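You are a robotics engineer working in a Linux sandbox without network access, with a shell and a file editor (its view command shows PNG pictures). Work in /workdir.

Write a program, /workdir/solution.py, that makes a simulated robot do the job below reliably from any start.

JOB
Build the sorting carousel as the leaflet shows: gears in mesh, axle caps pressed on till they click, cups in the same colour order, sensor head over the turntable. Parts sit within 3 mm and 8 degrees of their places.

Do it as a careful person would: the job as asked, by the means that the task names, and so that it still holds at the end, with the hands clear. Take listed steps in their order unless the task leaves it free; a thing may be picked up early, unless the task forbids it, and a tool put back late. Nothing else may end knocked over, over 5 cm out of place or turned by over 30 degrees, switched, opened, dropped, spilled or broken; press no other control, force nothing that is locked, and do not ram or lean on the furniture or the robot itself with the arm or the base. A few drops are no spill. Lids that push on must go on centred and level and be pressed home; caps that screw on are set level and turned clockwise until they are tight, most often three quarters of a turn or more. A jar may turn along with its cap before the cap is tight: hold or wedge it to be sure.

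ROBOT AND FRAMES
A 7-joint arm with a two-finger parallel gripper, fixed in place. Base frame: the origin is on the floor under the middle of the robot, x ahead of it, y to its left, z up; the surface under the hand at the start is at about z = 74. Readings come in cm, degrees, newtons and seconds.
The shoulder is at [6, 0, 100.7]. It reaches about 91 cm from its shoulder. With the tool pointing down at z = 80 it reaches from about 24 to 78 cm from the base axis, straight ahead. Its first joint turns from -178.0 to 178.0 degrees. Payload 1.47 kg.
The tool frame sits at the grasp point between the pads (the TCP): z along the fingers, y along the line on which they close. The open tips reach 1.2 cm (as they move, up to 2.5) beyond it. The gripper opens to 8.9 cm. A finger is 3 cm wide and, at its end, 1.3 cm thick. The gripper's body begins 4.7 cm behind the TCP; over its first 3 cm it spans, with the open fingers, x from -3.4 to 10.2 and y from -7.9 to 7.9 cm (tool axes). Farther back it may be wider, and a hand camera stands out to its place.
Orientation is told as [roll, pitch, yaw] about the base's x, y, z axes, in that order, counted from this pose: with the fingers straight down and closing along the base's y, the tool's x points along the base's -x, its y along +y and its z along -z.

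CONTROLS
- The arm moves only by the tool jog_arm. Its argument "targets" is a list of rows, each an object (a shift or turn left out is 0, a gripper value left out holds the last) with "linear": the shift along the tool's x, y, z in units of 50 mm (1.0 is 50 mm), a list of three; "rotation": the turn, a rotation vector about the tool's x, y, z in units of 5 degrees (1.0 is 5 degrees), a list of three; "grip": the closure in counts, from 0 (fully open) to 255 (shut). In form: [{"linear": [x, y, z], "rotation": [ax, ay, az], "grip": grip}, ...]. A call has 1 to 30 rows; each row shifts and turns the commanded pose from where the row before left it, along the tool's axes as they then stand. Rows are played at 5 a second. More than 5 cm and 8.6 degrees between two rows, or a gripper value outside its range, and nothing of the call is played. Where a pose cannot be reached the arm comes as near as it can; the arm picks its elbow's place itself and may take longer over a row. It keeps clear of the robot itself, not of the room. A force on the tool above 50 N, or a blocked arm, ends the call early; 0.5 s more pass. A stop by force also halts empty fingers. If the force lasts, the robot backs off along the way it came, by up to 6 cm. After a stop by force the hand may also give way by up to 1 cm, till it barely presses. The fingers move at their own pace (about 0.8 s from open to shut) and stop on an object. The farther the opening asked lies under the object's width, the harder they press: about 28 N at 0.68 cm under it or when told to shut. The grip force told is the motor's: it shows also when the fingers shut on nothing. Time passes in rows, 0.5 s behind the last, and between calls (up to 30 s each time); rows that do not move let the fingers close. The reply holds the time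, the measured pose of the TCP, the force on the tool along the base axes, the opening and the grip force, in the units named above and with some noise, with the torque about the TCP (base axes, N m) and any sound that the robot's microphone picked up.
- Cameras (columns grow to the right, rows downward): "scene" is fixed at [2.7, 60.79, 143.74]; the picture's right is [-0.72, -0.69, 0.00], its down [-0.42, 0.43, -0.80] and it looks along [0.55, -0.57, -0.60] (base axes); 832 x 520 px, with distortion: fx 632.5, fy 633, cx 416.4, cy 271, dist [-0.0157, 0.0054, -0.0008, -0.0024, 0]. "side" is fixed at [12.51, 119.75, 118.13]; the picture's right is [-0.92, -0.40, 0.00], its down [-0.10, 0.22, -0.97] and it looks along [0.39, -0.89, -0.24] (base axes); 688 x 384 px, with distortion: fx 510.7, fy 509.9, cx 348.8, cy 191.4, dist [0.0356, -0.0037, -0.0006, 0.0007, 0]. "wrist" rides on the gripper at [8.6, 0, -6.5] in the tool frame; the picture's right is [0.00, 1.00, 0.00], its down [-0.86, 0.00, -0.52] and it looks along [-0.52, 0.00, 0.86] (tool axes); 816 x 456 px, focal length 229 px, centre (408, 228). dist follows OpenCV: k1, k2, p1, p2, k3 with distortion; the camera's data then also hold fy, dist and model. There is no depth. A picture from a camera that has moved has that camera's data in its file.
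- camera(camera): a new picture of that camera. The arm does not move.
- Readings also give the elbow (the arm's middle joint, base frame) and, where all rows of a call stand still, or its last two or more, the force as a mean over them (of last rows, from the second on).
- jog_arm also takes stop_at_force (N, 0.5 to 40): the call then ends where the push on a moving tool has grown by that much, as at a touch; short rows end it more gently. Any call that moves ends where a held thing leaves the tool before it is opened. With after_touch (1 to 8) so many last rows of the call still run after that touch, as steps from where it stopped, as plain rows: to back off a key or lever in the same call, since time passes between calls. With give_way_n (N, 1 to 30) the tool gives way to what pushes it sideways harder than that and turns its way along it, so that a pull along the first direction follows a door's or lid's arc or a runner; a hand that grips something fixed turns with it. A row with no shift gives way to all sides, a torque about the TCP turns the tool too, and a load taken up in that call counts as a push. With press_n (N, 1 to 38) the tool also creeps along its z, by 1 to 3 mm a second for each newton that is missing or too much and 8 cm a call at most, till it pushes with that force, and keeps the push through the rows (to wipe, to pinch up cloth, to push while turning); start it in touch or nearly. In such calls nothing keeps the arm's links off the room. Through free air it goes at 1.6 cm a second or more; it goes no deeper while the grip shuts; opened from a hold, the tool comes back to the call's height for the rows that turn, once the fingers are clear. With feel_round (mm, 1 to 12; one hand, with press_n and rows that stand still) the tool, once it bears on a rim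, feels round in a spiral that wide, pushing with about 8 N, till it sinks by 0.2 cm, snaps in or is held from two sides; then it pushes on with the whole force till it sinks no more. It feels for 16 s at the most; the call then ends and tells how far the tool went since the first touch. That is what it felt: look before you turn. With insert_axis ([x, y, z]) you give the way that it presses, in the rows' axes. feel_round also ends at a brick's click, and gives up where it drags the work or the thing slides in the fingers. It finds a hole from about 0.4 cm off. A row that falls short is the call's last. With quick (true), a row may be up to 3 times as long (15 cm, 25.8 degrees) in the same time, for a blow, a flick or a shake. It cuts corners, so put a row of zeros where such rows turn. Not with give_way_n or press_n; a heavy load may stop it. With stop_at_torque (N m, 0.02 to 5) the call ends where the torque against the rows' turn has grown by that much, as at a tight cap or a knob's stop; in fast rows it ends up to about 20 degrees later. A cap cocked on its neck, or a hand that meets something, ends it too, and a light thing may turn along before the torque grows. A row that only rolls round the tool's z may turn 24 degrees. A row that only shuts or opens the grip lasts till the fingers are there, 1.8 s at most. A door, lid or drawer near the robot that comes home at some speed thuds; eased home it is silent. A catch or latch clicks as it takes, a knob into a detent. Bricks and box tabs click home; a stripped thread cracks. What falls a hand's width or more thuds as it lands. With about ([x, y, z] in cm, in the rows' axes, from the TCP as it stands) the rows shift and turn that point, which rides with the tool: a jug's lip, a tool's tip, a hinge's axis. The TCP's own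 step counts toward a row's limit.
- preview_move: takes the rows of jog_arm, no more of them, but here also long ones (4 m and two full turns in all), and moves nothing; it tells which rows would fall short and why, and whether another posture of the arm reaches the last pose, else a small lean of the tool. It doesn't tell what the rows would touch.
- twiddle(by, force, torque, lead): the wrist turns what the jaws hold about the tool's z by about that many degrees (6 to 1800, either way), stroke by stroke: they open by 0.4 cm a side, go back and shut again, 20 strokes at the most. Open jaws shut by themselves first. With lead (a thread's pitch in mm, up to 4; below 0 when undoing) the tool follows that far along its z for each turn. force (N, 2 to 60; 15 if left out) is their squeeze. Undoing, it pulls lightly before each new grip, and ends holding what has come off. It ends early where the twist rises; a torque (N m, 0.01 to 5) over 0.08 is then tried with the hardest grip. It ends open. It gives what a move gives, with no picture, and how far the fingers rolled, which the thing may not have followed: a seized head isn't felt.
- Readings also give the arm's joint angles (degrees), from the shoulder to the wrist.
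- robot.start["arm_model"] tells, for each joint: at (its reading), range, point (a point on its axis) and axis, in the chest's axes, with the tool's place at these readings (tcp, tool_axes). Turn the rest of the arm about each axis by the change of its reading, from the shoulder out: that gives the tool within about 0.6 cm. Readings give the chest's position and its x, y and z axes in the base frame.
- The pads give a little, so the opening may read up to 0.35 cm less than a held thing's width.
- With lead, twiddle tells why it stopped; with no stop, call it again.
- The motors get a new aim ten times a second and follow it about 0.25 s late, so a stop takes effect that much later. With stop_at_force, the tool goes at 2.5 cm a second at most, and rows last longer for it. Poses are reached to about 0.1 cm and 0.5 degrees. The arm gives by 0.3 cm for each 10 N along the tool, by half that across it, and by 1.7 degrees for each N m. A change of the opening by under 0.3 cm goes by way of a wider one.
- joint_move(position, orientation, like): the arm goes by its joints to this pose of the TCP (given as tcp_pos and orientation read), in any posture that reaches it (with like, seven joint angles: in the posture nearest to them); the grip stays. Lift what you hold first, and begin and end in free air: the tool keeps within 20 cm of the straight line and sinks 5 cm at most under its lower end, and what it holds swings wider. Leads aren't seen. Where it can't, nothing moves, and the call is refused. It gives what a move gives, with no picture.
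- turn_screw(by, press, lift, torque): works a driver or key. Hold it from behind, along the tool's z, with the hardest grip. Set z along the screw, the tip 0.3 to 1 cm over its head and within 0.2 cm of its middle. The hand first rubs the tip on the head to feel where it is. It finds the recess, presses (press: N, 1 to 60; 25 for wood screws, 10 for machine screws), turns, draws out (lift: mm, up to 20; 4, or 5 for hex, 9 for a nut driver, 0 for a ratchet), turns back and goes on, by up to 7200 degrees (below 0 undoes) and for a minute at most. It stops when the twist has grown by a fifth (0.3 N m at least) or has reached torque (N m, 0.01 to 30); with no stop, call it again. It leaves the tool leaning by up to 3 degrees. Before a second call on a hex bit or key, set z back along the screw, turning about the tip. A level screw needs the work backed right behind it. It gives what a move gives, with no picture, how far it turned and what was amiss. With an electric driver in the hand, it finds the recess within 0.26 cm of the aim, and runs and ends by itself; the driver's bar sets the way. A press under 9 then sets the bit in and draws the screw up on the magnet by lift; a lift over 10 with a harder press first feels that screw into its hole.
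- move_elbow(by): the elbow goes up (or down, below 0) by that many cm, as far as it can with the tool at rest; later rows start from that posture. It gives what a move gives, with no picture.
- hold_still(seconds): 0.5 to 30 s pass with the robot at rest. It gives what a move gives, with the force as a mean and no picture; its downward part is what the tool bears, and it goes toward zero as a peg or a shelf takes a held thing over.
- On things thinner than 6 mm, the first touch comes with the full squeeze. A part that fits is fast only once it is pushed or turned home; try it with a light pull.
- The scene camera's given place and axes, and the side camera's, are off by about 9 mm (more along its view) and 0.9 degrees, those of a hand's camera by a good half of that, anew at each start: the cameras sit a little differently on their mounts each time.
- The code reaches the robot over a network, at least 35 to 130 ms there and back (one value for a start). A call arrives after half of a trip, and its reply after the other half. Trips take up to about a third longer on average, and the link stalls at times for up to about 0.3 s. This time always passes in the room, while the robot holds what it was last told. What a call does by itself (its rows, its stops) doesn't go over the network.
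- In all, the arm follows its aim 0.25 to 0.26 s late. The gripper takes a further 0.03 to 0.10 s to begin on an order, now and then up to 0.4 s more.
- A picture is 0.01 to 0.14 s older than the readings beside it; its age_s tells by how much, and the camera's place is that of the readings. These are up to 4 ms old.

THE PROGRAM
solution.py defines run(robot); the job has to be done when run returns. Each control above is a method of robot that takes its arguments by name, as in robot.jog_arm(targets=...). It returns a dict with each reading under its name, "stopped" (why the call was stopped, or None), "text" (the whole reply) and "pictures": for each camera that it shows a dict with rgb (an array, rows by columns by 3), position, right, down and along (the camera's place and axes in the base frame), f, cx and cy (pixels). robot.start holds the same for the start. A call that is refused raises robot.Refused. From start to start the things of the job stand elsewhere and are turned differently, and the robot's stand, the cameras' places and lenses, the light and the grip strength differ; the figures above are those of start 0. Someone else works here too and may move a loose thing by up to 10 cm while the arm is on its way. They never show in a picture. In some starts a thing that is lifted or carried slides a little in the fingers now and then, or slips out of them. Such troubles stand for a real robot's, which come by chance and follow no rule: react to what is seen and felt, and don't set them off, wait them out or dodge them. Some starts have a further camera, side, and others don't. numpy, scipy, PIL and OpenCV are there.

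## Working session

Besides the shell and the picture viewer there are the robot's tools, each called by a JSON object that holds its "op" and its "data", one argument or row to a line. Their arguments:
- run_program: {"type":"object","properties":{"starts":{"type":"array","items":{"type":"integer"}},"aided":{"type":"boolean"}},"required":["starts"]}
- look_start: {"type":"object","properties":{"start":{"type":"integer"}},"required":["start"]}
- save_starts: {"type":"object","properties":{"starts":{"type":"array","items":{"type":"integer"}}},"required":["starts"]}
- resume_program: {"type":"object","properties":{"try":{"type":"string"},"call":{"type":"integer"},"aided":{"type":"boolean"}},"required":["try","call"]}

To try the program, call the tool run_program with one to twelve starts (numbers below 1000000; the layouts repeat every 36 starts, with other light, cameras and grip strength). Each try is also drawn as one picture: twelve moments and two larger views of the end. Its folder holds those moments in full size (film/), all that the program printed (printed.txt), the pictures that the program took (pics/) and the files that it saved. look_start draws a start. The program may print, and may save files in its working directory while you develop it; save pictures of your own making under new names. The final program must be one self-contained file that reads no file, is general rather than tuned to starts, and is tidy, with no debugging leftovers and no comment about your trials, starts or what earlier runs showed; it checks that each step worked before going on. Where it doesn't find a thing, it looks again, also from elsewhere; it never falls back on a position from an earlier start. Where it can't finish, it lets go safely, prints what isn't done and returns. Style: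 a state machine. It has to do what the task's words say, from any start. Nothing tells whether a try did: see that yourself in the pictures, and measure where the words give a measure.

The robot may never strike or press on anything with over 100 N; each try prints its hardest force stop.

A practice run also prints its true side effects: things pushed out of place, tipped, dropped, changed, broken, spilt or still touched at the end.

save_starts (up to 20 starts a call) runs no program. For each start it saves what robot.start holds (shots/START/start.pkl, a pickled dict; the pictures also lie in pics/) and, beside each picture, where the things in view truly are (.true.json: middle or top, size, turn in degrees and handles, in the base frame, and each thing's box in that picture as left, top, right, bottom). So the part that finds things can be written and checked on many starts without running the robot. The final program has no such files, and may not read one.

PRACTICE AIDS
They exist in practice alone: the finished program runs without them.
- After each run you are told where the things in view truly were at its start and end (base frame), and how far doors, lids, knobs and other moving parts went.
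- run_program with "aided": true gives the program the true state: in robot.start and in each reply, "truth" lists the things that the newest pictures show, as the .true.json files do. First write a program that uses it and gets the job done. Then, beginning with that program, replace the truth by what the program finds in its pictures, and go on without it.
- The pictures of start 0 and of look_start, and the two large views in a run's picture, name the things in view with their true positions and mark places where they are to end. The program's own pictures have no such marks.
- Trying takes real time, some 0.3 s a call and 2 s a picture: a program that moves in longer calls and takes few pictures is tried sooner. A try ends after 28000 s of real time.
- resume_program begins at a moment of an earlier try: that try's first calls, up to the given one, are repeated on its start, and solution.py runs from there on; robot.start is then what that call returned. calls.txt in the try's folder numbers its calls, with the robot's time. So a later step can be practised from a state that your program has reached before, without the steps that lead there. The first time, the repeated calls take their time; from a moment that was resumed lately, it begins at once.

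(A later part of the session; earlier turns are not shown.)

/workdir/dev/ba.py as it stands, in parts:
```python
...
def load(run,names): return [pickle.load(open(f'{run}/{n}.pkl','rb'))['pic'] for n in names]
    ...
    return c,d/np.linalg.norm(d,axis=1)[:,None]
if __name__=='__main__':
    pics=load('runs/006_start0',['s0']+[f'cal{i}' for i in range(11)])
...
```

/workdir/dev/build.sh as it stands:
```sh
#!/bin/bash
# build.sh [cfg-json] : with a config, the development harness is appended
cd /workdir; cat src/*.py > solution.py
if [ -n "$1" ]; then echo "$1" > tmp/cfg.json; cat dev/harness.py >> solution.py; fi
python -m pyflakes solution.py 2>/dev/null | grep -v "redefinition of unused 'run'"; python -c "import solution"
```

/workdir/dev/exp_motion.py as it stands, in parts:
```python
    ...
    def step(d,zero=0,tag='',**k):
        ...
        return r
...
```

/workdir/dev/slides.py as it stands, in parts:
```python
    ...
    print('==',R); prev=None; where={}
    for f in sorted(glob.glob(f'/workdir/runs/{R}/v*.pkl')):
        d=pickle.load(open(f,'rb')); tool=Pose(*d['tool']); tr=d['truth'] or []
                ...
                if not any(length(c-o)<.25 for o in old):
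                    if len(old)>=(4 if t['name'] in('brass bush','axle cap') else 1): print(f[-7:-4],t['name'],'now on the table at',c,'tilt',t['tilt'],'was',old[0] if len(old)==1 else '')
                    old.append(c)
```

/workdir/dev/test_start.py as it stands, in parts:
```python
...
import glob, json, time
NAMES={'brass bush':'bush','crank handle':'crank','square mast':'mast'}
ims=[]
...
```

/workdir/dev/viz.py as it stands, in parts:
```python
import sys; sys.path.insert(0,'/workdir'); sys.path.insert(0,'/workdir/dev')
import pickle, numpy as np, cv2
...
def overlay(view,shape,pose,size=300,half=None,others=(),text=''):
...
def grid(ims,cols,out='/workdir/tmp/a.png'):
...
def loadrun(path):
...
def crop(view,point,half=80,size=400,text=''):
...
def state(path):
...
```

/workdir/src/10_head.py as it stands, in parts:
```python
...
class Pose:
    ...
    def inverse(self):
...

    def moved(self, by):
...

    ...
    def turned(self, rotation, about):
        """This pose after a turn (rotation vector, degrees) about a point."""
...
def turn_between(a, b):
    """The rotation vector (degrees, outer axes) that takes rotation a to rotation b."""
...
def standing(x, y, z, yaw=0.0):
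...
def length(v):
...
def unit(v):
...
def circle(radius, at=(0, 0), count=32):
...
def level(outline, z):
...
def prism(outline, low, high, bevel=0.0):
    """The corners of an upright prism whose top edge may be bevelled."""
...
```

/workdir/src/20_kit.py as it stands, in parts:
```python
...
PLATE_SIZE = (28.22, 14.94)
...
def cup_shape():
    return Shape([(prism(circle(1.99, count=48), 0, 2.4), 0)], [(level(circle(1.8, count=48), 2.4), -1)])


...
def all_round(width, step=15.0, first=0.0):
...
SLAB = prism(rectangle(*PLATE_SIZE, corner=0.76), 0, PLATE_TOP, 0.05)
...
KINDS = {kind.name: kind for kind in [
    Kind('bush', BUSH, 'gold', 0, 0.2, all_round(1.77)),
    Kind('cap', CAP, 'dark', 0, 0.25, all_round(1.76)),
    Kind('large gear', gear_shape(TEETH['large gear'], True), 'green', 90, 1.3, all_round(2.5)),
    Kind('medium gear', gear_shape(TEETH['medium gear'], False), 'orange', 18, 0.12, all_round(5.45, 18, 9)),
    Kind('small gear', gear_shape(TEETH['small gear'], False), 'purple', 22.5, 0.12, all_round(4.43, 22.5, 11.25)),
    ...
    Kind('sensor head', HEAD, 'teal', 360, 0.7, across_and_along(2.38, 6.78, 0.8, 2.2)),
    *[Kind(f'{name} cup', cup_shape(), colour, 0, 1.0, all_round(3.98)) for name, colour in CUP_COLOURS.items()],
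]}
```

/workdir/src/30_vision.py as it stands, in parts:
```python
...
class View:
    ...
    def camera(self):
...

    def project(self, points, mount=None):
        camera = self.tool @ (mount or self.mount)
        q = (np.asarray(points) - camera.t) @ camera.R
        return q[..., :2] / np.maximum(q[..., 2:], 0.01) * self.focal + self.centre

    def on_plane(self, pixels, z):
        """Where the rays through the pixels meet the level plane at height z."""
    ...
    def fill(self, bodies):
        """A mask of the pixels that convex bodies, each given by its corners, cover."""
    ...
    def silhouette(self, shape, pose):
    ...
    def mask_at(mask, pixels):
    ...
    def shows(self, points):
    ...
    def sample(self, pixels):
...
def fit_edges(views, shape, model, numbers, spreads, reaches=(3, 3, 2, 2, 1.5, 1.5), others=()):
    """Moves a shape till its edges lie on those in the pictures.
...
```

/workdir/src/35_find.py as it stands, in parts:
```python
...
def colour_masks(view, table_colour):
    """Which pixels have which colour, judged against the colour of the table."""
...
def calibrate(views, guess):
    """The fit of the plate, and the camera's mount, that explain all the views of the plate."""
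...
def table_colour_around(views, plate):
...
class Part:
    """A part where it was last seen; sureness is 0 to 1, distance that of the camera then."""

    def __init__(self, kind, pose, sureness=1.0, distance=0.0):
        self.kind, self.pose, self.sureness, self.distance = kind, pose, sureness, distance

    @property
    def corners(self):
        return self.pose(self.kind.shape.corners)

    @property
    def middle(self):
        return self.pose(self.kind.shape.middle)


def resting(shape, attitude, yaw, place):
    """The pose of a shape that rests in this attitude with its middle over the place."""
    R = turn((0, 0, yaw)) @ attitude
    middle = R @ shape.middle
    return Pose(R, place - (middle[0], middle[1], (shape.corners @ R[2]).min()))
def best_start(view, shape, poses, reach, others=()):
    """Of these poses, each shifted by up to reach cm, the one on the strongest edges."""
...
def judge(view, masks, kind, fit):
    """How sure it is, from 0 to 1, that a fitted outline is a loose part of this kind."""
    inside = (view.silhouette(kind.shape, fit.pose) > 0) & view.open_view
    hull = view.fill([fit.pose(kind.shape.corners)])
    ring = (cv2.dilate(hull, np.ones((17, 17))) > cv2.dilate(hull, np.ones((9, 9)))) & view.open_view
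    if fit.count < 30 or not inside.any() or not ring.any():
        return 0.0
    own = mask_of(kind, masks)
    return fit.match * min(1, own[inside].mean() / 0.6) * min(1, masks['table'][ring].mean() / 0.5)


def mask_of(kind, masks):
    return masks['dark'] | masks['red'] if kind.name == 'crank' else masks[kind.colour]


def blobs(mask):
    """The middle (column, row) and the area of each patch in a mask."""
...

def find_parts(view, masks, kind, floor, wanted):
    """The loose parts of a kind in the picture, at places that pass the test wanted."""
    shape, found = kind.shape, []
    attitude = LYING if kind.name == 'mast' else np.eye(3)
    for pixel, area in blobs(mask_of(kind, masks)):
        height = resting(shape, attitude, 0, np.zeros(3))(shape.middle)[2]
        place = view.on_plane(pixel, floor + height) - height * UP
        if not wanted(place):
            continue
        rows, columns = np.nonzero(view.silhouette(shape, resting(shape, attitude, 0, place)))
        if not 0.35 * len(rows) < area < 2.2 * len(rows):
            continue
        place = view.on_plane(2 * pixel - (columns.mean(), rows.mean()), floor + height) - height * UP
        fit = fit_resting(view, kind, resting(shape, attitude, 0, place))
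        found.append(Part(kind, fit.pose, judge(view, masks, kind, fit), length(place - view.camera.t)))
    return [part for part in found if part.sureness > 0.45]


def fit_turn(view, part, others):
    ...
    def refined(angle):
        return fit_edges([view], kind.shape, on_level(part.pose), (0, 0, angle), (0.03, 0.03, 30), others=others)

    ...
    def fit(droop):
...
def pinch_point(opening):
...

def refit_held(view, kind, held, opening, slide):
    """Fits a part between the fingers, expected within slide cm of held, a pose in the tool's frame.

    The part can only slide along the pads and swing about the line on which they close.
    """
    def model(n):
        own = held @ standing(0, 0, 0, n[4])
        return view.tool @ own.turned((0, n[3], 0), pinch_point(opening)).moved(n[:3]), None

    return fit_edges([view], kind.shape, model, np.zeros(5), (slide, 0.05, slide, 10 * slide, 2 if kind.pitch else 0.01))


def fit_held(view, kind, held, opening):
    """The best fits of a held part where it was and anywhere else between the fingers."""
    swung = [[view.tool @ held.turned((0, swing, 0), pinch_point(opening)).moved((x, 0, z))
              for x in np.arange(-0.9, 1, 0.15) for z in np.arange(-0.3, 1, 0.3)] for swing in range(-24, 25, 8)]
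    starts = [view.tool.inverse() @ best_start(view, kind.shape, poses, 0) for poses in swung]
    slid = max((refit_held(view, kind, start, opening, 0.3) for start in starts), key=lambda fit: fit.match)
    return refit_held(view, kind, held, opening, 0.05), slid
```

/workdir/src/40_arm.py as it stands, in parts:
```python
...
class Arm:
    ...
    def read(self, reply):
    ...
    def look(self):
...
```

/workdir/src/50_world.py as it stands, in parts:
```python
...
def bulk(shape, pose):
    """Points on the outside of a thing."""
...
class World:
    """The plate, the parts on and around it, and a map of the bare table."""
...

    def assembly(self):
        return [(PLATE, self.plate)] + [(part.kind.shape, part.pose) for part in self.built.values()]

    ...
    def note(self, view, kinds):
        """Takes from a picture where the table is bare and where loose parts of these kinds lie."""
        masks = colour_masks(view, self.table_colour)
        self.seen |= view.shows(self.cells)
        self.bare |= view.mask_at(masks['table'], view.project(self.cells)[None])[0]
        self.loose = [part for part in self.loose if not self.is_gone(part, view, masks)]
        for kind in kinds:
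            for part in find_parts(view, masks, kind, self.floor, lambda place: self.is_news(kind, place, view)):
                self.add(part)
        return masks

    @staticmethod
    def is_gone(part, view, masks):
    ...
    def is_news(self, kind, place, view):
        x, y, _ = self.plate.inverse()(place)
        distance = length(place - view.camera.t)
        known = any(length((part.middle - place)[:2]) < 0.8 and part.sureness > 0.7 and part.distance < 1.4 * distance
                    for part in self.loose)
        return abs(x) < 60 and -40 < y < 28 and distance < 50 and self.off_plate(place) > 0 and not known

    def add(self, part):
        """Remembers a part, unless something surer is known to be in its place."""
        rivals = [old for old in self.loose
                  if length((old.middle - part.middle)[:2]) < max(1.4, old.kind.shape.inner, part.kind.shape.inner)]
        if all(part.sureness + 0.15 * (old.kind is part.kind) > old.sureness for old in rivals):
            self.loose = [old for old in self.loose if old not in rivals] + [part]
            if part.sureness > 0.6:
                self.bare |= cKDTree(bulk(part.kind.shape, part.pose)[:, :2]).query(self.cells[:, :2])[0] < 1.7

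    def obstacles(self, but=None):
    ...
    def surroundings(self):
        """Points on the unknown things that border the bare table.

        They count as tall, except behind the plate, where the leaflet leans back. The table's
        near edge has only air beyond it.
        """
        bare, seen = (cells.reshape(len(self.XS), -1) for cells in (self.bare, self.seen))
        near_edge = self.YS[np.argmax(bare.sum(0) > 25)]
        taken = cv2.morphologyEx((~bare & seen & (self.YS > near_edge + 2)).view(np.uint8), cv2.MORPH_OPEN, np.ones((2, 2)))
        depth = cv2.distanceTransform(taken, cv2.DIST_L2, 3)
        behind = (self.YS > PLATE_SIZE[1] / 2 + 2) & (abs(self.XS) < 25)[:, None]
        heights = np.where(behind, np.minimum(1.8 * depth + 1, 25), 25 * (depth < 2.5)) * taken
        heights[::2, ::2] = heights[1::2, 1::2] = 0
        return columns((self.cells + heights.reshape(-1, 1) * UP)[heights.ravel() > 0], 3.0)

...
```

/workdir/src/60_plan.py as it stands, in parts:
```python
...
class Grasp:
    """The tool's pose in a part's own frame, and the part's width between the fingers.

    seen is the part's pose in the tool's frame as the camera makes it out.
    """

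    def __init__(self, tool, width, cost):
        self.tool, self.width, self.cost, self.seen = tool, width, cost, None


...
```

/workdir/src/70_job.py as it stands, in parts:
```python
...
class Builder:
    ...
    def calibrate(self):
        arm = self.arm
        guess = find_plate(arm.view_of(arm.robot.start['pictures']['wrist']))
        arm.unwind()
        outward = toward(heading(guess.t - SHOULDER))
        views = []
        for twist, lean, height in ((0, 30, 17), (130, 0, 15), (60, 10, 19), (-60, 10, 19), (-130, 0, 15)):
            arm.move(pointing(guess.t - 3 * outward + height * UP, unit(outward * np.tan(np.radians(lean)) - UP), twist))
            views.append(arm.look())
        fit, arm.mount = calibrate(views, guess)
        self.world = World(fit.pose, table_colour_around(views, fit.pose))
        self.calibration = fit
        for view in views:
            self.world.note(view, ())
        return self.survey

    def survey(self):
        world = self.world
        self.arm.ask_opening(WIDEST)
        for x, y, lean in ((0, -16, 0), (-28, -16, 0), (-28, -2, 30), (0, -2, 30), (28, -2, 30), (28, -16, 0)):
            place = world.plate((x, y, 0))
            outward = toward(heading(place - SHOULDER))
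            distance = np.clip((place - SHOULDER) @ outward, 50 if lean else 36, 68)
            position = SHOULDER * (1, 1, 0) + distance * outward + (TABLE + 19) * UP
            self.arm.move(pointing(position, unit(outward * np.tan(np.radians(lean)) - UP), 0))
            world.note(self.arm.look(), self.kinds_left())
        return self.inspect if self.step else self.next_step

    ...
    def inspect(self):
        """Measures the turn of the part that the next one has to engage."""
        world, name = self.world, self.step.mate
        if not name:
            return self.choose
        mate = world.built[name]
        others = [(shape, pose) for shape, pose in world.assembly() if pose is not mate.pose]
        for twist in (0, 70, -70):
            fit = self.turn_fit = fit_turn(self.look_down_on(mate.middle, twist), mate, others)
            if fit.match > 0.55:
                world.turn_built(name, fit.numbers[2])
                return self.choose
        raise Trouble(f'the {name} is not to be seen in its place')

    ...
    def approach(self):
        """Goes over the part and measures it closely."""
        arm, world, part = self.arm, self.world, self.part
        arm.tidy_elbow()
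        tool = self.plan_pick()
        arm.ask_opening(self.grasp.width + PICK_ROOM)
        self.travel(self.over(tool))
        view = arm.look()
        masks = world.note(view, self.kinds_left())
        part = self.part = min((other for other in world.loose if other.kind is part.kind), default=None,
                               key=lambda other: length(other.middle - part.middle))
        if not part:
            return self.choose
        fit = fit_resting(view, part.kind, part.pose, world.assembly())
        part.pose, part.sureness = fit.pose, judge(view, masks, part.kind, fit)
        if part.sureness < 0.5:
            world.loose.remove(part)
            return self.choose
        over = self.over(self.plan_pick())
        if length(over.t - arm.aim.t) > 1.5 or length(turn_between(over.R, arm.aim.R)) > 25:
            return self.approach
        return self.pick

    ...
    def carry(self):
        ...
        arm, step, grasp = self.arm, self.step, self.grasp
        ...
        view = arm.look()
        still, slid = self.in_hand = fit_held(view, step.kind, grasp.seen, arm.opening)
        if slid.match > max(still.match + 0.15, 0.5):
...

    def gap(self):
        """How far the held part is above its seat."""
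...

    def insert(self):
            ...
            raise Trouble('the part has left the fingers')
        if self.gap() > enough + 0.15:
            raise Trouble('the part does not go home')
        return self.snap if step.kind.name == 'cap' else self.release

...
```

```bash
cd /workdir && cat > tmp/t8.py <<'EOF'
import sys; sys.path.insert(0,'dev')
from viz import *
R='runs/013_start2'; ims=[]
for n in (87,142,222,260):
    b=state(f'{R}/s{n:03d}.pkl'); v=loadrun(f'{R}/v{n:03d}.pkl')
    ims.append(overlay(v,b.part.kind.shape,b.part.pose,320,text=f'{n} {b.part.sureness:.2f}'))
for n in (103,140,203,220):
    b=state(f'{R}/s{n:03d}.pkl'); v=loadrun(f'{R}/v{n:03d}.pkl'); p=b.world.built.pop(b.step.mate)
    ims.append(overlay(v,p.kind.shape,p.pose,320,others=b.world.assembly(),text=f'{n}'))
grid(ims,4)
EOF
python tmp/t8.py
cat > dev/maps.py <<'EOF'
import sys,glob; sys.path.insert(0,'/workdir/dev')
from viz import *
def replay(R):
    vs=[loadrun(f) for f in sorted(glob.glob(f'/workdir/runs/{R}/v*.pkl'))[:11]]; b=state(f'/workdir/runs/{R}/s011.pkl')
    f,m=calibrate(vs[:5],b.world.plate); W=World(f.pose,table_colour_around(vs[:5],f.pose))
    for v in vs: v.mount=m
    for v in vs[:5]: W.note(v,())
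    for v in vs[5:]: W.note(v,list(KINDS.values()))
    return W,vs
def draw(W,vs,k=4.5):
    P=W.plate(level(np.array(list(itertools.product(np.arange(-70,70,1/k),np.arange(-45,45,1/k)))),0)).reshape(int(140*k),int(90*k),3)
    im=np.zeros(P.shape[:2]+(3,),np.float32); best=np.full(P.shape[:2],1e9)
    for v in vs:
        px=v.project(P); ok=v.mask_at(v.open_view,px); d=length(P-v.camera.t); use=ok&(d<best); im[use]=v.sample(px)[use]; best[use]=d[use]
    im=np.ascontiguousarray(im.transpose(1,0,2)[::-1,:,::-1].clip(0,255).astype(np.uint8))
    xy=lambda p:(int((p[0]+70)*k),int((45-p[1])*k))
    s=W.plate.inverse()(W.surroundings())
    for p in s[np.argsort(s[:,2])]: cv2.circle(im,xy(p),1,(0,int(max(0,255-p[2]*10)),255),-1)
    for p in W.loose: cv2.putText(im,f'{p.kind.name[:3]}{p.sureness*10:.0f}',xy(W.plate.inverse()(p.middle)),0,.35,(255,0,0),1,cv2.LINE_AA)
    return im
if __name__=='__main__': grid([draw(*replay(R)) for R in sys.argv[1:]],2,'/workdir/tmp/b.png')
EOF
python dev/maps.py 013_start1 013_start2 013_start3 013_start5
```

```text
(no output)
```

View /workdir/tmp/a.png

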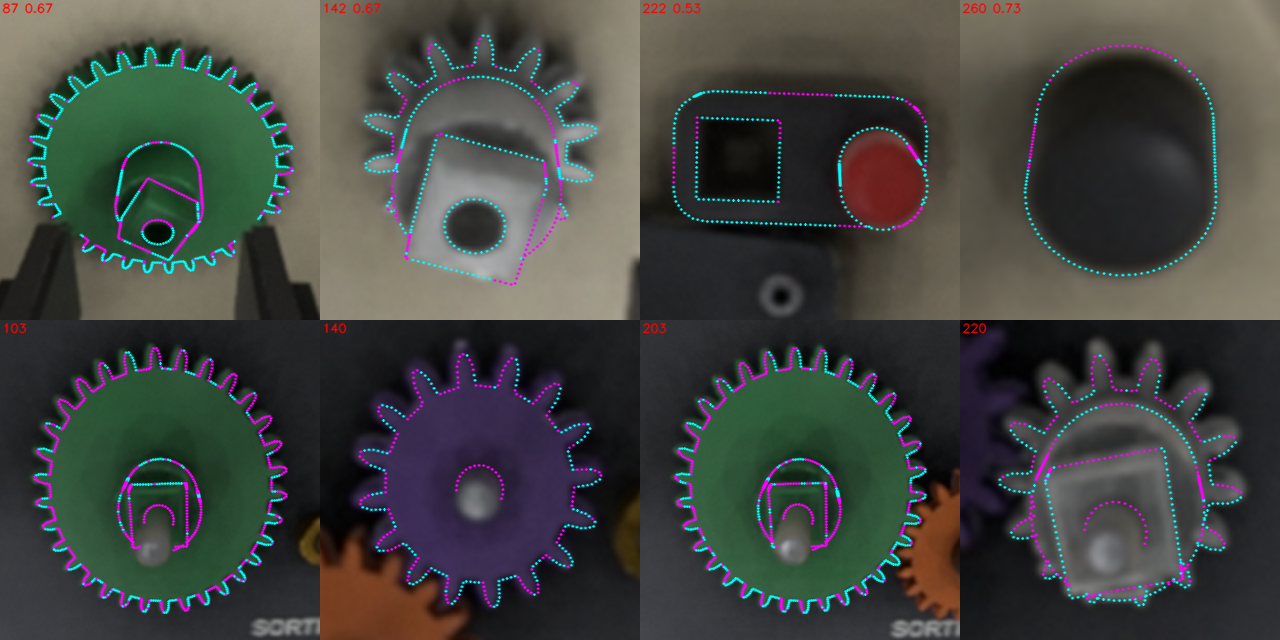

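View /workdir/tmp/b.png

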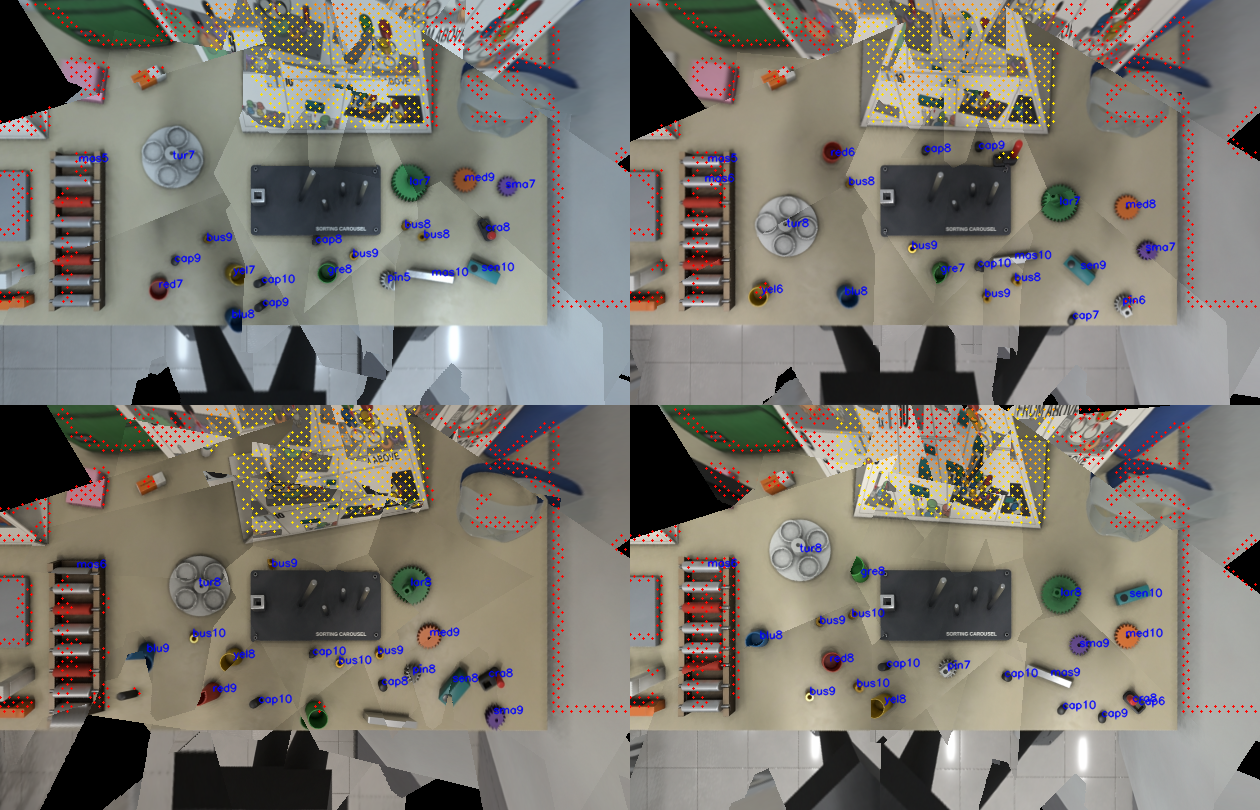

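```bash
cd /workdir && cat > tmp/t9.py <<'EOF'
import sys,re; sys.path.insert(0,'dev')
from viz import *
ray=unit(np.array([-8.6,0,8.0])); acr=np.array([ray[2],0,-ray[0]]); res={}
for R in ('012_start0','013_start2','013_start3','012_start4','010_start0'):
  last=None
  for l in open(f'runs/{R}/log.txt'):
    m=re.match(r'(pick|carry) \[(.*)\] ->(\d+)',l)
    if not m: continue
    n=int(m[3])
    if m[1]=='pick': last=state(f'runs/{R}/s{n:03d}.pkl'); continue
    if not last or not last.grasp: continue
    b=last; last=None; v=loadrun(f'runs/{R}/v{n:03d}.pkl'); k=b.step.kind; held=b.grasp.tool.inverse()
    f=refit_held(v,k,held,b.grasp.width,0.3); d=v.tool.inverse()(f.pose(k.shape.middle))-held(k.shape.middle)
    res.setdefault(k.name.split()[-1] if 'cup' in k.name else k.name,[]).append(f'{R[-1]}:{d@ray:+.2f}/{d@acr:+.2f}/{f.numbers[3]:+.0f}({f.match:.2f})')
for k,v in res.items(): print(k,*v)
EOF
python tmp/t9.py
cat > tmp/t10.py <<'EOF'
import sys; sys.path.insert(0,'dev')
from maps import *
W,vs=replay('013_start3'); ims=[]
for kind,c in (('green cup',(38.2,-10,75.2)),('mast',(36.6,-25.9,74.7))):
    for i,v in enumerate(vs):
        if i>=5 and v.shows(np.array([c]))[0]:
            M=colour_masks(v,W.table_colour); a=crop(v,c,70,210,f'{kind} {i}'); v2=loadrun('runs/013_start3/v003.pkl'); v2.tool,v2.mount=v.tool,v.mount
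            v2.rgb=np.dstack([M[KINDS[kind].colour]*255.,M['table']*120.,M['dark']*120.]).astype(np.float32); ims+=[a,crop(v2,c,70,210)]
grid(ims,6)
EOF
python tmp/t10.py
```

```text
bush 0:+0.17/+0.01/-1(0.79) 0:+0.17/-0.02/+1(0.84) 0:+0.02/+0.03/+1(0.83) 0:+0.13/+0.02/+1(0.94) 2:+0.10/-0.03/+0(0.66) 2:+0.18/-0.04/+1(0.78) 2:+0.16/-0.04/+1(0.81) 2:+0.13/-0.08/+2(0.72) 3:+0.11/+0.02/+0(0.66) 3:+0.17/-0.02/+0(0.76) 3:-0.00/-0.06/+1(0.72) 4:+0.16/-0.03/+1(0.80) 0:+0.15/-0.04/+1(0.87) 0:+0.15/+0.02/+1(0.92) 0:+0.09/+0.01/+0(0.85) 0:+0.13/+0.02/+1(0.94)
large gear 0:-0.05/+0.04/+0(0.83) 2:-0.04/-0.00/+1(0.70) 0:-0.03/+0.01/+0(0.82)
medium gear 0:+0.06/+0.04/+0(0.91) 2:-0.08/+0.02/-0(0.82) 0:+0.01/+0.00/+0(0.89)
small gear 0:+0.08/-0.03/+0(0.88) 2:-0.04/-0.00/+0(0.78) 0:+0.05/-0.02/+1(0.92)
pinion 0:+0.07/+0.02/+1(0.91) 2:+0.11/-0.01/+1(0.70) 0:+0.08/-0.04/+1(0.90)
cap 0:+0.10/-0.03/+0(0.98) 0:+0.08/+0.01/+0(0.87) 0:+0.08/-0.05/-0(1.00) 0:+0.08/+0.03/+0(1.00) 2:+0.20/+0.07/-0(1.00) 2:+0.26/-0.00/-0(0.97) 2:+0.07/-0.03/-0(0.87) 2:+0.32/-0.01/+0(1.00) 4:+0.11/+0.00/+0(0.98) 4:+0.14/-0.03/-0(1.00) 0:+0.10/-0.04/+0(0.93)
turntable 0:+0.01/+0.01/-0(0.82) 2:-0.01/-0.02/-0(0.61)
crank 0:+0.17/-0.04/+1(0.76) 2:+0.12/+0.01/-1(0.44)
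cup 0:+0.22/-0.02/-1(0.72) 0:+0.26/+0.00/-1(0.85) 0:+0.20/-0.03/-1(0.75) 0:+0.29/-0.08/-0(0.76)
mast 0:-0.02/+0.02/+1(0.94) 4:+0.03/-0.03/+0(0.80)
sensor head 0:+0.14/-0.01/+0(0.90) 4:+0.05/+0.01/+0(0.88)
```

View /workdir/tmp/a.png

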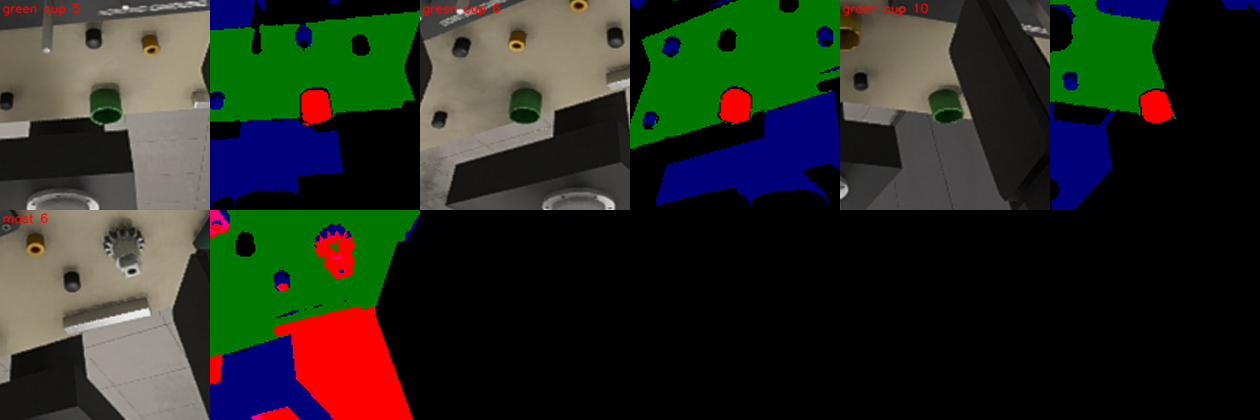

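```bash
cd /workdir && python - <<'EOF'
p='src/50_world.py'; s=open(p).read()
s=s.replace("""        self.loose = [part for part in self.loose if not self.is_gone(part, view, masks)]
""","""        self.loose = [part for part in self.loose if not self.is_gone(part, view, masks)]
        beyond = self.plate.inverse()(view.on_plane(view.pixels, self.floor))[..., 1] < self.near_edge + 1
        known = cv2.dilate(view.fill([self.plate(SLAB)] + [part.corners for part in self.built.values()]), np.ones((3, 3)))
        masks['ground'] = masks['table'] | beyond | (known > 0)
        masks['fresh'] = ~masks['ground']
""")
s=s.replace("""    def assembly(self):""","""    @property
    def near_edge(self):
        \"\"\"Where the table ends toward the robot, as y in the plate's frame.\"\"\"
        return self.YS[np.argmax(self.bare.reshape(len(self.XS), -1).sum(0) > 30)]

    def assembly(self):""")
s=s.replace("""            if part.sureness > 0.6:
                self.bare |= cKDTree(bulk(part.kind.shape, part.pose)[:, :2]).query(self.cells[:, :2])[0] < 1.7
""","")
a=s.index("        They count as tall, except"); b=s.index("        heights[::2, ::2]")
s=s[:a]+'''        They count as tall, except behind the plate, where the leaflet leans back, and except
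        for small islands. The table's near edge has only air beyond it.
        """
        free = self.bare.copy()
        for part in self.loose:
            free |= cKDTree(bulk(part.kind.shape, part.pose)[:, :2]).query(self.cells[:, :2], distance_upper_bound=2)[0] < 2
        taken = (~free & self.seen).reshape(len(self.XS), -1) & (self.YS > self.near_edge + 2)
        taken = cv2.morphologyEx(taken.view(np.uint8), cv2.MORPH_OPEN, np.ones((2, 2)))
        depth = cv2.distanceTransform(taken, cv2.DIST_L2, 3)
        _, patch, stats, _ = cv2.connectedComponentsWithStats(taken)
        behind = (self.YS > PLATE_SIZE[1] / 2 + 2) & (abs(self.XS) < 25)[:, None]
        heights = np.where(behind, np.minimum(1.8 * depth + 1, 25), 25 * (depth < 2.5)) * taken
        heights = np.minimum(heights, np.where(stats[patch, cv2.CC_STAT_AREA] < 60, 3.5, 25))
'''+s[b:]
s=s.replace("return abs(x) < 60 and -40 < y < 28","return abs(x) < 60 and self.near_edge - 2 < y < 28")
open(p,'w').write(s)

p='src/30_vision.py'; s=open(p).read()
s=s.replace("""    def project(self, points, mount=None):""","""    @property
    def pixels(self):
        return np.stack(np.meshgrid(np.arange(self.rgb.shape[1]), np.arange(self.rgb.shape[0])), -1)

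    def project(self, points, mount=None):""")
open(p,'w').write(s)

p='src/35_find.py'; s=open(p).read()
s=s.replace("min(1, masks['table'][ring].mean() / 0.5)","min(1, masks['ground'][ring].mean() / 0.5)")
s=s.replace("for pixel, area in blobs(mask_of(kind, masks)):","for pixel, area in blobs(mask_of(kind, masks) & masks['fresh']):")
s=s.replace("(0, 0, angle), (0.03, 0.03, 30)","(0, 0, angle), (0.1, 0.1, 30)")
a=s.index("def refit_held(")
s=s[:a]+'''def refit_held(view, kind, held, opening, slide):
    """Fits a part between the fingers, expected within slide cm of held, a pose in the tool's frame.

    The part can only slide along the pads and swing about the line on which they close.
    """
    def model(n):
        own = held @ standing(0, 0, 0, n[4])
        return view.tool @ own.turned((0, n[3], 0), pinch_point(opening)).moved(n[:3]), None

    return fit_edges([view], kind.shape, model, np.zeros(5), (slide, 0.05, slide, 10 * slide, 2 if kind.pitch else 0.01))


def fit_held(view, kind, held, opening):
    """The fit of a held part where it was, and the likeliest fit anywhere between the fingers."""
    def likelihood(fit):
        now = view.tool.inverse() @ fit.pose
        shift = length(now(kind.shape.middle) - held(kind.shape.middle))
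        return fit.match - 0.15 * shift - 0.008 * length(turn_between(held.R, now.R))

    swung = [[view.tool @ held.turned((0, swing, 0), pinch_point(opening)).moved((x, 0, z))
              for x in np.arange(-0.9, 1, 0.15) for z in np.arange(-0.3, 1, 0.3)] for swing in range(-24, 25, 8)]
    starts = [held] + [view.tool.inverse() @ best_start(view, kind.shape, poses, 0) for poses in swung]
    slid = max((refit_held(view, kind, start, opening, 0.3) for start in starts), key=likelihood)
    return refit_held(view, kind, held, opening, 0.05), slid
'''
open(p,'w').write(s)

p='src/60_plan.py'; s=open(p).read()
s=s.replace("""    \"\"\"The tool's pose in a part's own frame, and the part's width between the fingers.

    seen is the part's pose in the tool's frame as the camera makes it out.
    \"\"\"
""","""    \"\"\"The tool's pose in a part's own frame, and the part's width between the fingers.\"\"\"
""").replace("self.cost, self.seen = tool, width, cost, None","self.cost = tool, width, cost")
open(p,'w').write(s)

p='src/20_kit.py'; s=open(p).read()
s=s.replace("prism(circle(1.99, count=48), 0, 2.4), 0)], [(level(circle(1.8, count=48), 2.4), -1)]","prism(circle(1.97, count=48), 0, 2.38, 0.04), 0)], [(level(circle(1.76, count=48), 2.38), -1)]").replace("all_round(3.98)","all_round(3.95)")
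open(p,'w').write(s)

p='src/70_job.py'; s=open(p).read()
s=s.replace("""        view = arm.look()
        self.grasp.seen = view.tool.inverse() @ refit_held(view, part.kind, self.grasp.tool.inverse(), arm.opening, 0.15).pose
""","")
a=s.index("        still, slid = self.in_hand"); b=s.index("    def gap(self):")
s=s[:a]+'''        still, slid = self.in_hand = fit_held(view, step.kind, grasp.tool.inverse(), arm.opening)
        before, now = (view.tool @ grasp.tool.inverse())(step.kind.shape.middle), slid.pose(step.kind.shape.middle)
        across = length(np.cross(now - before, unit(now - view.camera.t)))
        swing = length(turn_between(still.pose.R, slid.pose.R))
        if slid.match > max(still.match + 0.1, 0.45) and (across > 0.12 or swing > 3):
            grasp.tool = slid.pose.inverse() @ view.tool
            self.slides += 1
            return self.carry if self.slides % 3 else self.insert
        return self.insert

'''+s[b:]
s=s.replace("""        if self.gap() > enough + 0.15:
""","""        if self.gap() > enough + 0.15 or length((arm.pose.t - tool.t)[:2]) > 0.6:
""")
s=s.replace("if fit.match > 0.55:","if fit.match > 0.45:")
s=s.replace("if part.sureness < 0.5:","if part.sureness < 0.42:")
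s=s.replace("""        fit, arm.mount = calibrate(views, guess)
""","""        fit, arm.mount = calibrate(views, guess)
        assert fit.match > 0.6
""")
open(p,'w').write(s)
EOF
dev/build.sh '{}'; python tmp/t9.py | grep cup
cat > dev/surv.py <<'EOF'
import sys,json; sys.path.insert(0,'/workdir/dev')
from maps import *
NAMES={'brass bush':'bush','axle cap':'cap','crank handle':'crank','square mast':'mast'}
for R in sys.argv[1:]:
    W,vs=replay(R); n=R.split('start')[1]
    tr=json.load(open(f'/workdir/shots/{int(n)%36}/pics/000_scene.true.json'))['things']+json.load(open(f'/workdir/shots/{int(n)%36}/pics/000_wrist.true.json'))['things']
    tr=list({tuple(t['centre']):t for t in tr}.values()); used=[]; miss=[]
    for t in tr:
        name=NAMES.get(t['name'],t['name'].replace(' sorting','')); ps=[p for p in W.loose if p.kind.name==name and length((p.middle-t['centre'])[:2])<1]
        used+=ps
        if not ps: miss.append((name,W.plate.inverse()(t['centre'])[:2].round(0)))
    print(R,'edge',W.near_edge,'caps',sum(p.kind.name=='cap' for p in W.loose),'miss',miss,'extra',[(p.kind.name,W.plate.inverse()(p.middle)[:2].round(0),round(p.sureness,2)) for p in W.loose if p not in used and p.kind.name!='cap'],'weakest',min((round(p.sureness,2),p.kind.name) for p in used))
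EOF
python dev/surv.py 012_start0 013_start1 013_start2 013_start3 012_start4 013_start5 | sed 's/array//g; s/np.float64//g'
```

```text
cup 0:+0.09/-0.03/-1(0.88) 0:+0.09/-0.01/-1(0.84) 0:+0.06/-0.04/-1(0.82) 0:+0.39/-0.03/+0(0.70)
012_start0 edge -27.0 caps 4 miss [] extra [('mast', ([-53., -22.]), 0.47), ('mast', ([-53.,   9.]), 0.48), ('mast', ([ 30., -17.]), (0.7))] weakest (0.8, 'green cup')
013_start1 edge -27.0 caps 5 miss [('blue cup', ([-18., -25.]))] extra [('mast', ([-53.,   9.]), 0.52)] weakest (0.53, 'pinion')
013_start2 edge -27.0 caps 3 miss [] extra [('mast', ([-53.,   9.]), 0.54), ('mast', ([-53.,   5.]), (0.56))] weakest (0.58, 'pinion')
013_start3 edge -27.0 caps 3 miss [('mast', ([ 16., -24.]))] extra [('mast', ([-53.,   9.]), (0.62))] weakest (0.77, 'large gear')
012_start4 edge -27.0 caps 5 miss [] extra [('mast', ([-53.,   9.]), 0.76), ('mast', ([-53.,   5.]), (0.57))] weakest (0.72, 'sensor head')
013_start5 edge -27.0 caps 5 miss [] extra [('mast', ([-53.,   9.]), 0.6)] weakest (0.71, 'pinion')
```

```bash
cd /workdir && cat > tmp/t11.py <<'EOF'
import sys; sys.path.insert(0,'dev')
from maps import *
ims=[]
def show(R,kind,xy,mx=3):
    W,vs=replay(R); c=W.plate((*xy,0.8)); k=KINDS[kind]; n=0
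    for i,v in enumerate(vs):
        if i>=5 and v.shows(np.array([c]))[0] and length(c-v.camera.t)<45 and n<mx:
            M=W.note(v,()); n+=1
            J=S.judge; log=[]
            def spy(view,masks,kind,fit):
                r=J(view,masks,kind,fit); hull=view.fill([fit.pose(kind.shape.corners)]); ring=(cv2.dilate(hull,np.ones((17,17)))>cv2.dilate(hull,np.ones((9,9))))&view.open_view
                inside=(view.silhouette(kind.shape,fit.pose)>0)&view.open_view
                log.append((fit,f'm{fit.match:.2f} o{mask_of(kind,masks)[inside].mean():.2f} g{masks["ground"][ring].mean():.2f}')); return r
            S.judge=spy; find_parts(v,M,k,74,lambda p:length((p-c)[:2])<3); S.judge=J
            ims.append(overlay(v,k.shape,log[0][0].pose,210,half=45,text=f'{R[-1]} v{i} '+log[0][1]) if log else crop(v,c,45,210,f'{R[-1]} v{i} {kind} none'))
    return W
show('013_start1','blue cup',(-18,-25)); show('013_start3','mast',(16,-24)); show('012_start4','mast',(-53,9),2); show('012_start0','mast',(30,-17))
for R in ('013_start1','013_start2','013_start3','012_start4','013_start5'):
    W,vs=replay(R); print(R,[(*W.plate.inverse()(p.middle)[:2].round(0).tolist(),round(float(p.sureness),2)) for p in W.loose if p.kind.name=='cap'])
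show('013_start2','cap',(28,-25)); show('013_start3','cap',(-42,-19))
grid(ims,6)
EOF
python tmp/t11.py
```

```text
013_start1 [(-12.0, -18.0, 1.0), (-12.0, -23.0, 0.86), (-31.0, -13.0, 0.88), (0.0, -9.0, 0.77), (40.0, -15.0, 0.46)]
013_start2 [(7.0, -14.0, 1.0), (-5.0, 11.0, 0.76), (7.0, 12.0, 0.97)]
013_start3 [(-1.0, -10.0, 1.0), (15.0, -17.0, 0.83), (-13.0, -21.0, 1.0)]
012_start4 [(-8.0, -11.0, 0.97), (7.0, -14.0, 1.0), (-15.0, -24.0, 1.0), (10.0, 10.0, 1.0), (46.0, -17.0, 0.52)]
013_start5 [(13.0, -15.0, 0.96), (26.0, -23.0, 1.0), (-13.0, -13.0, 1.0), (43.0, -21.0, 0.56), (35.0, -24.0, 0.93)]
```

View /workdir/tmp/a.png

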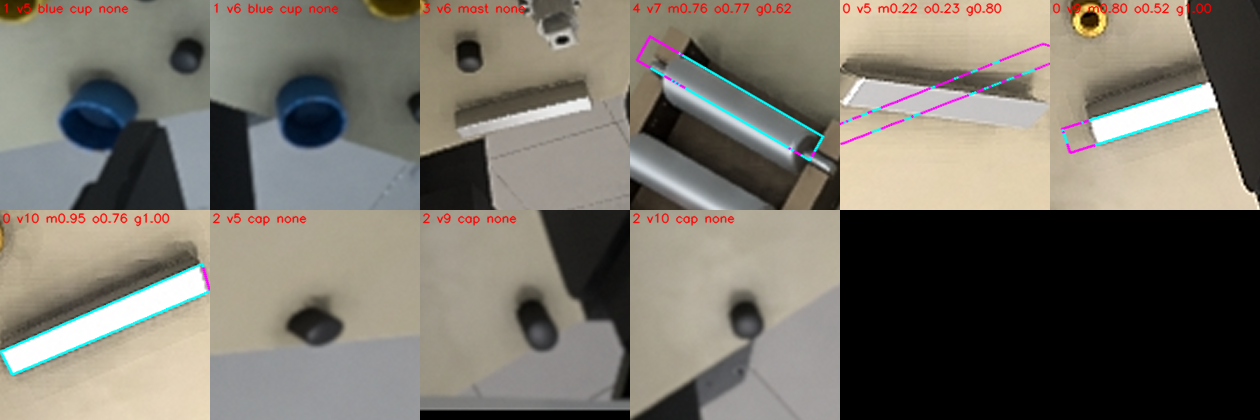

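```bash
cd /workdir && python - <<'EOF'
p='src/50_world.py'; s=open(p).read()
a=s.index("        beyond = self.plate"); b=s.index("        return masks\n")
s=s[:a]+'''        on_table = self.plate.inverse()(view.on_plane(view.pixels, self.floor))[..., 1] > self.near_edge
        known = view.fill([self.plate(SLAB)] + [part.corners for part in self.built.values()])
        beside = cv2.dilate(known, np.ones((3, 3))) == 0
        masks['ground'] = masks['table'] | ~on_table | ~beside
        for kind, zone in itertools.product(kinds, (beside, beside & on_table)):
            for part in find_parts(view, masks, zone, kind, self.floor, lambda place: self.is_news(kind, place, view)):
                self.add(part)
'''+s[b:]
s=s.replace("""        rivals = [old for old in self.loose
                  if length((old.middle - part.middle)[:2]) < max(1.4, old.kind.shape.inner, part.kind.shape.inner)]
""","""        rivals = [old for old in self.loose if old.covers(part.middle) or part.covers(old.middle)]
""")
s=s.replace("""known = any(length((part.middle - place)[:2]) < 0.8 and part.sureness > 0.7 and part.distance < 1.4 * distance
                    for part in self.loose)""","""known = any(length((part.middle - place)[:2]) < 0.8 and part.sureness > 0.7 and part.distance < 1.4 * distance
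                    or part.covers(place) and part.sureness > 0.7 and part.kind is not kind for part in self.loose)""")
open(p,'w').write(s)

p='src/35_find.py'; s=open(p).read()
s=s.replace("""        return self.pose(self.kind.shape.middle)

""","""        return self.pose(self.kind.shape.middle)

    def covers(self, point):
        footprint = cv2.convexHull(self.corners[:, :2].astype(np.float32))
        return cv2.pointPolygonTest(footprint, (float(point[0]), float(point[1])), True) > -0.4

""",1)
s=s.replace("""    return fit.match * min(1, own[inside].mean() / 0.6) * min(1, masks['ground'][ring].mean() / 0.5)
""","""    alone = masks['ground'][ring].mean()
    alone = (alone / 0.9) ** 2 if kind.name == 'mast' else alone / 0.5
    return fit.match * min(1, own[inside].mean() / 0.6) * min(1, alone)
""")
s=s.replace("def find_parts(view, masks, kind, floor, wanted):\n    \"\"\"The loose parts of a kind in the picture, at","def find_parts(view, masks, zone, kind, floor, wanted):\n    \"\"\"The loose parts of a kind in a zone of the picture, at")
s=s.replace("mask_of(kind, masks) & masks['fresh']","mask_of(kind, masks) & zone")
s=s.replace("np.nonzero(view.silhouette(shape, resting(shape, attitude, 0, place)))","np.nonzero(view.silhouette(shape, resting(shape, attitude, 0, place)) & zone & view.open_view)")
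open(p,'w').write(s)

p='src/70_job.py'; s=open(p).read()
s=s.replace("((0, -16, 0), (-28, -16, 0), (-28, -2, 30), (0, -2, 30), (28, -2, 30), (28, -16, 0))","((0, -24, 20), (-28, -22, 20), (-28, -2, 30), (0, -4, 30), (30, -2, 30), (30, -22, 20))")
s=s.replace("50 if lean else 36, 68)","32, 68)")
open(p,'w').write(s)
EOF
dev/build.sh '{}'; time python dev/surv.py 012_start0 013_start1 013_start2 013_start3 012_start4 013_start5 | sed 's/array//g; s/np.float64//g'
```

```text
012_start0 edge -27.0 caps 4 miss [] extra [] weakest (0.8, 'green cup')
013_start1 edge -27.0 caps 4 miss [] extra [] weakest (0.53, 'pinion')
013_start2 edge -27.0 caps 4 miss [] extra [] weakest (0.58, 'pinion')
013_start3 edge -27.0 caps 3 miss [('mast', ([ 16., -24.]))] extra [('mast', ([ 15., -28.]), 0.51)] weakest (0.77, 'large gear')
012_start4 edge -27.0 caps 4 miss [] extra [] weakest (0.72, 'sensor head')
013_start5 edge -27.0 caps 4 miss [] extra [('mast', ([-35., -29.]), 0.48)] weakest (0.71, 'pinion')
real	2m18.288s
user	2m17.507s
sys	0m1.902s
```

```bash
cd /workdir && sed -i 's/self.near_edge - 2 < y < 28/self.near_edge < y < 28/' src/50_world.py && dev/build.sh '{}'
```

```text
(no output)
```

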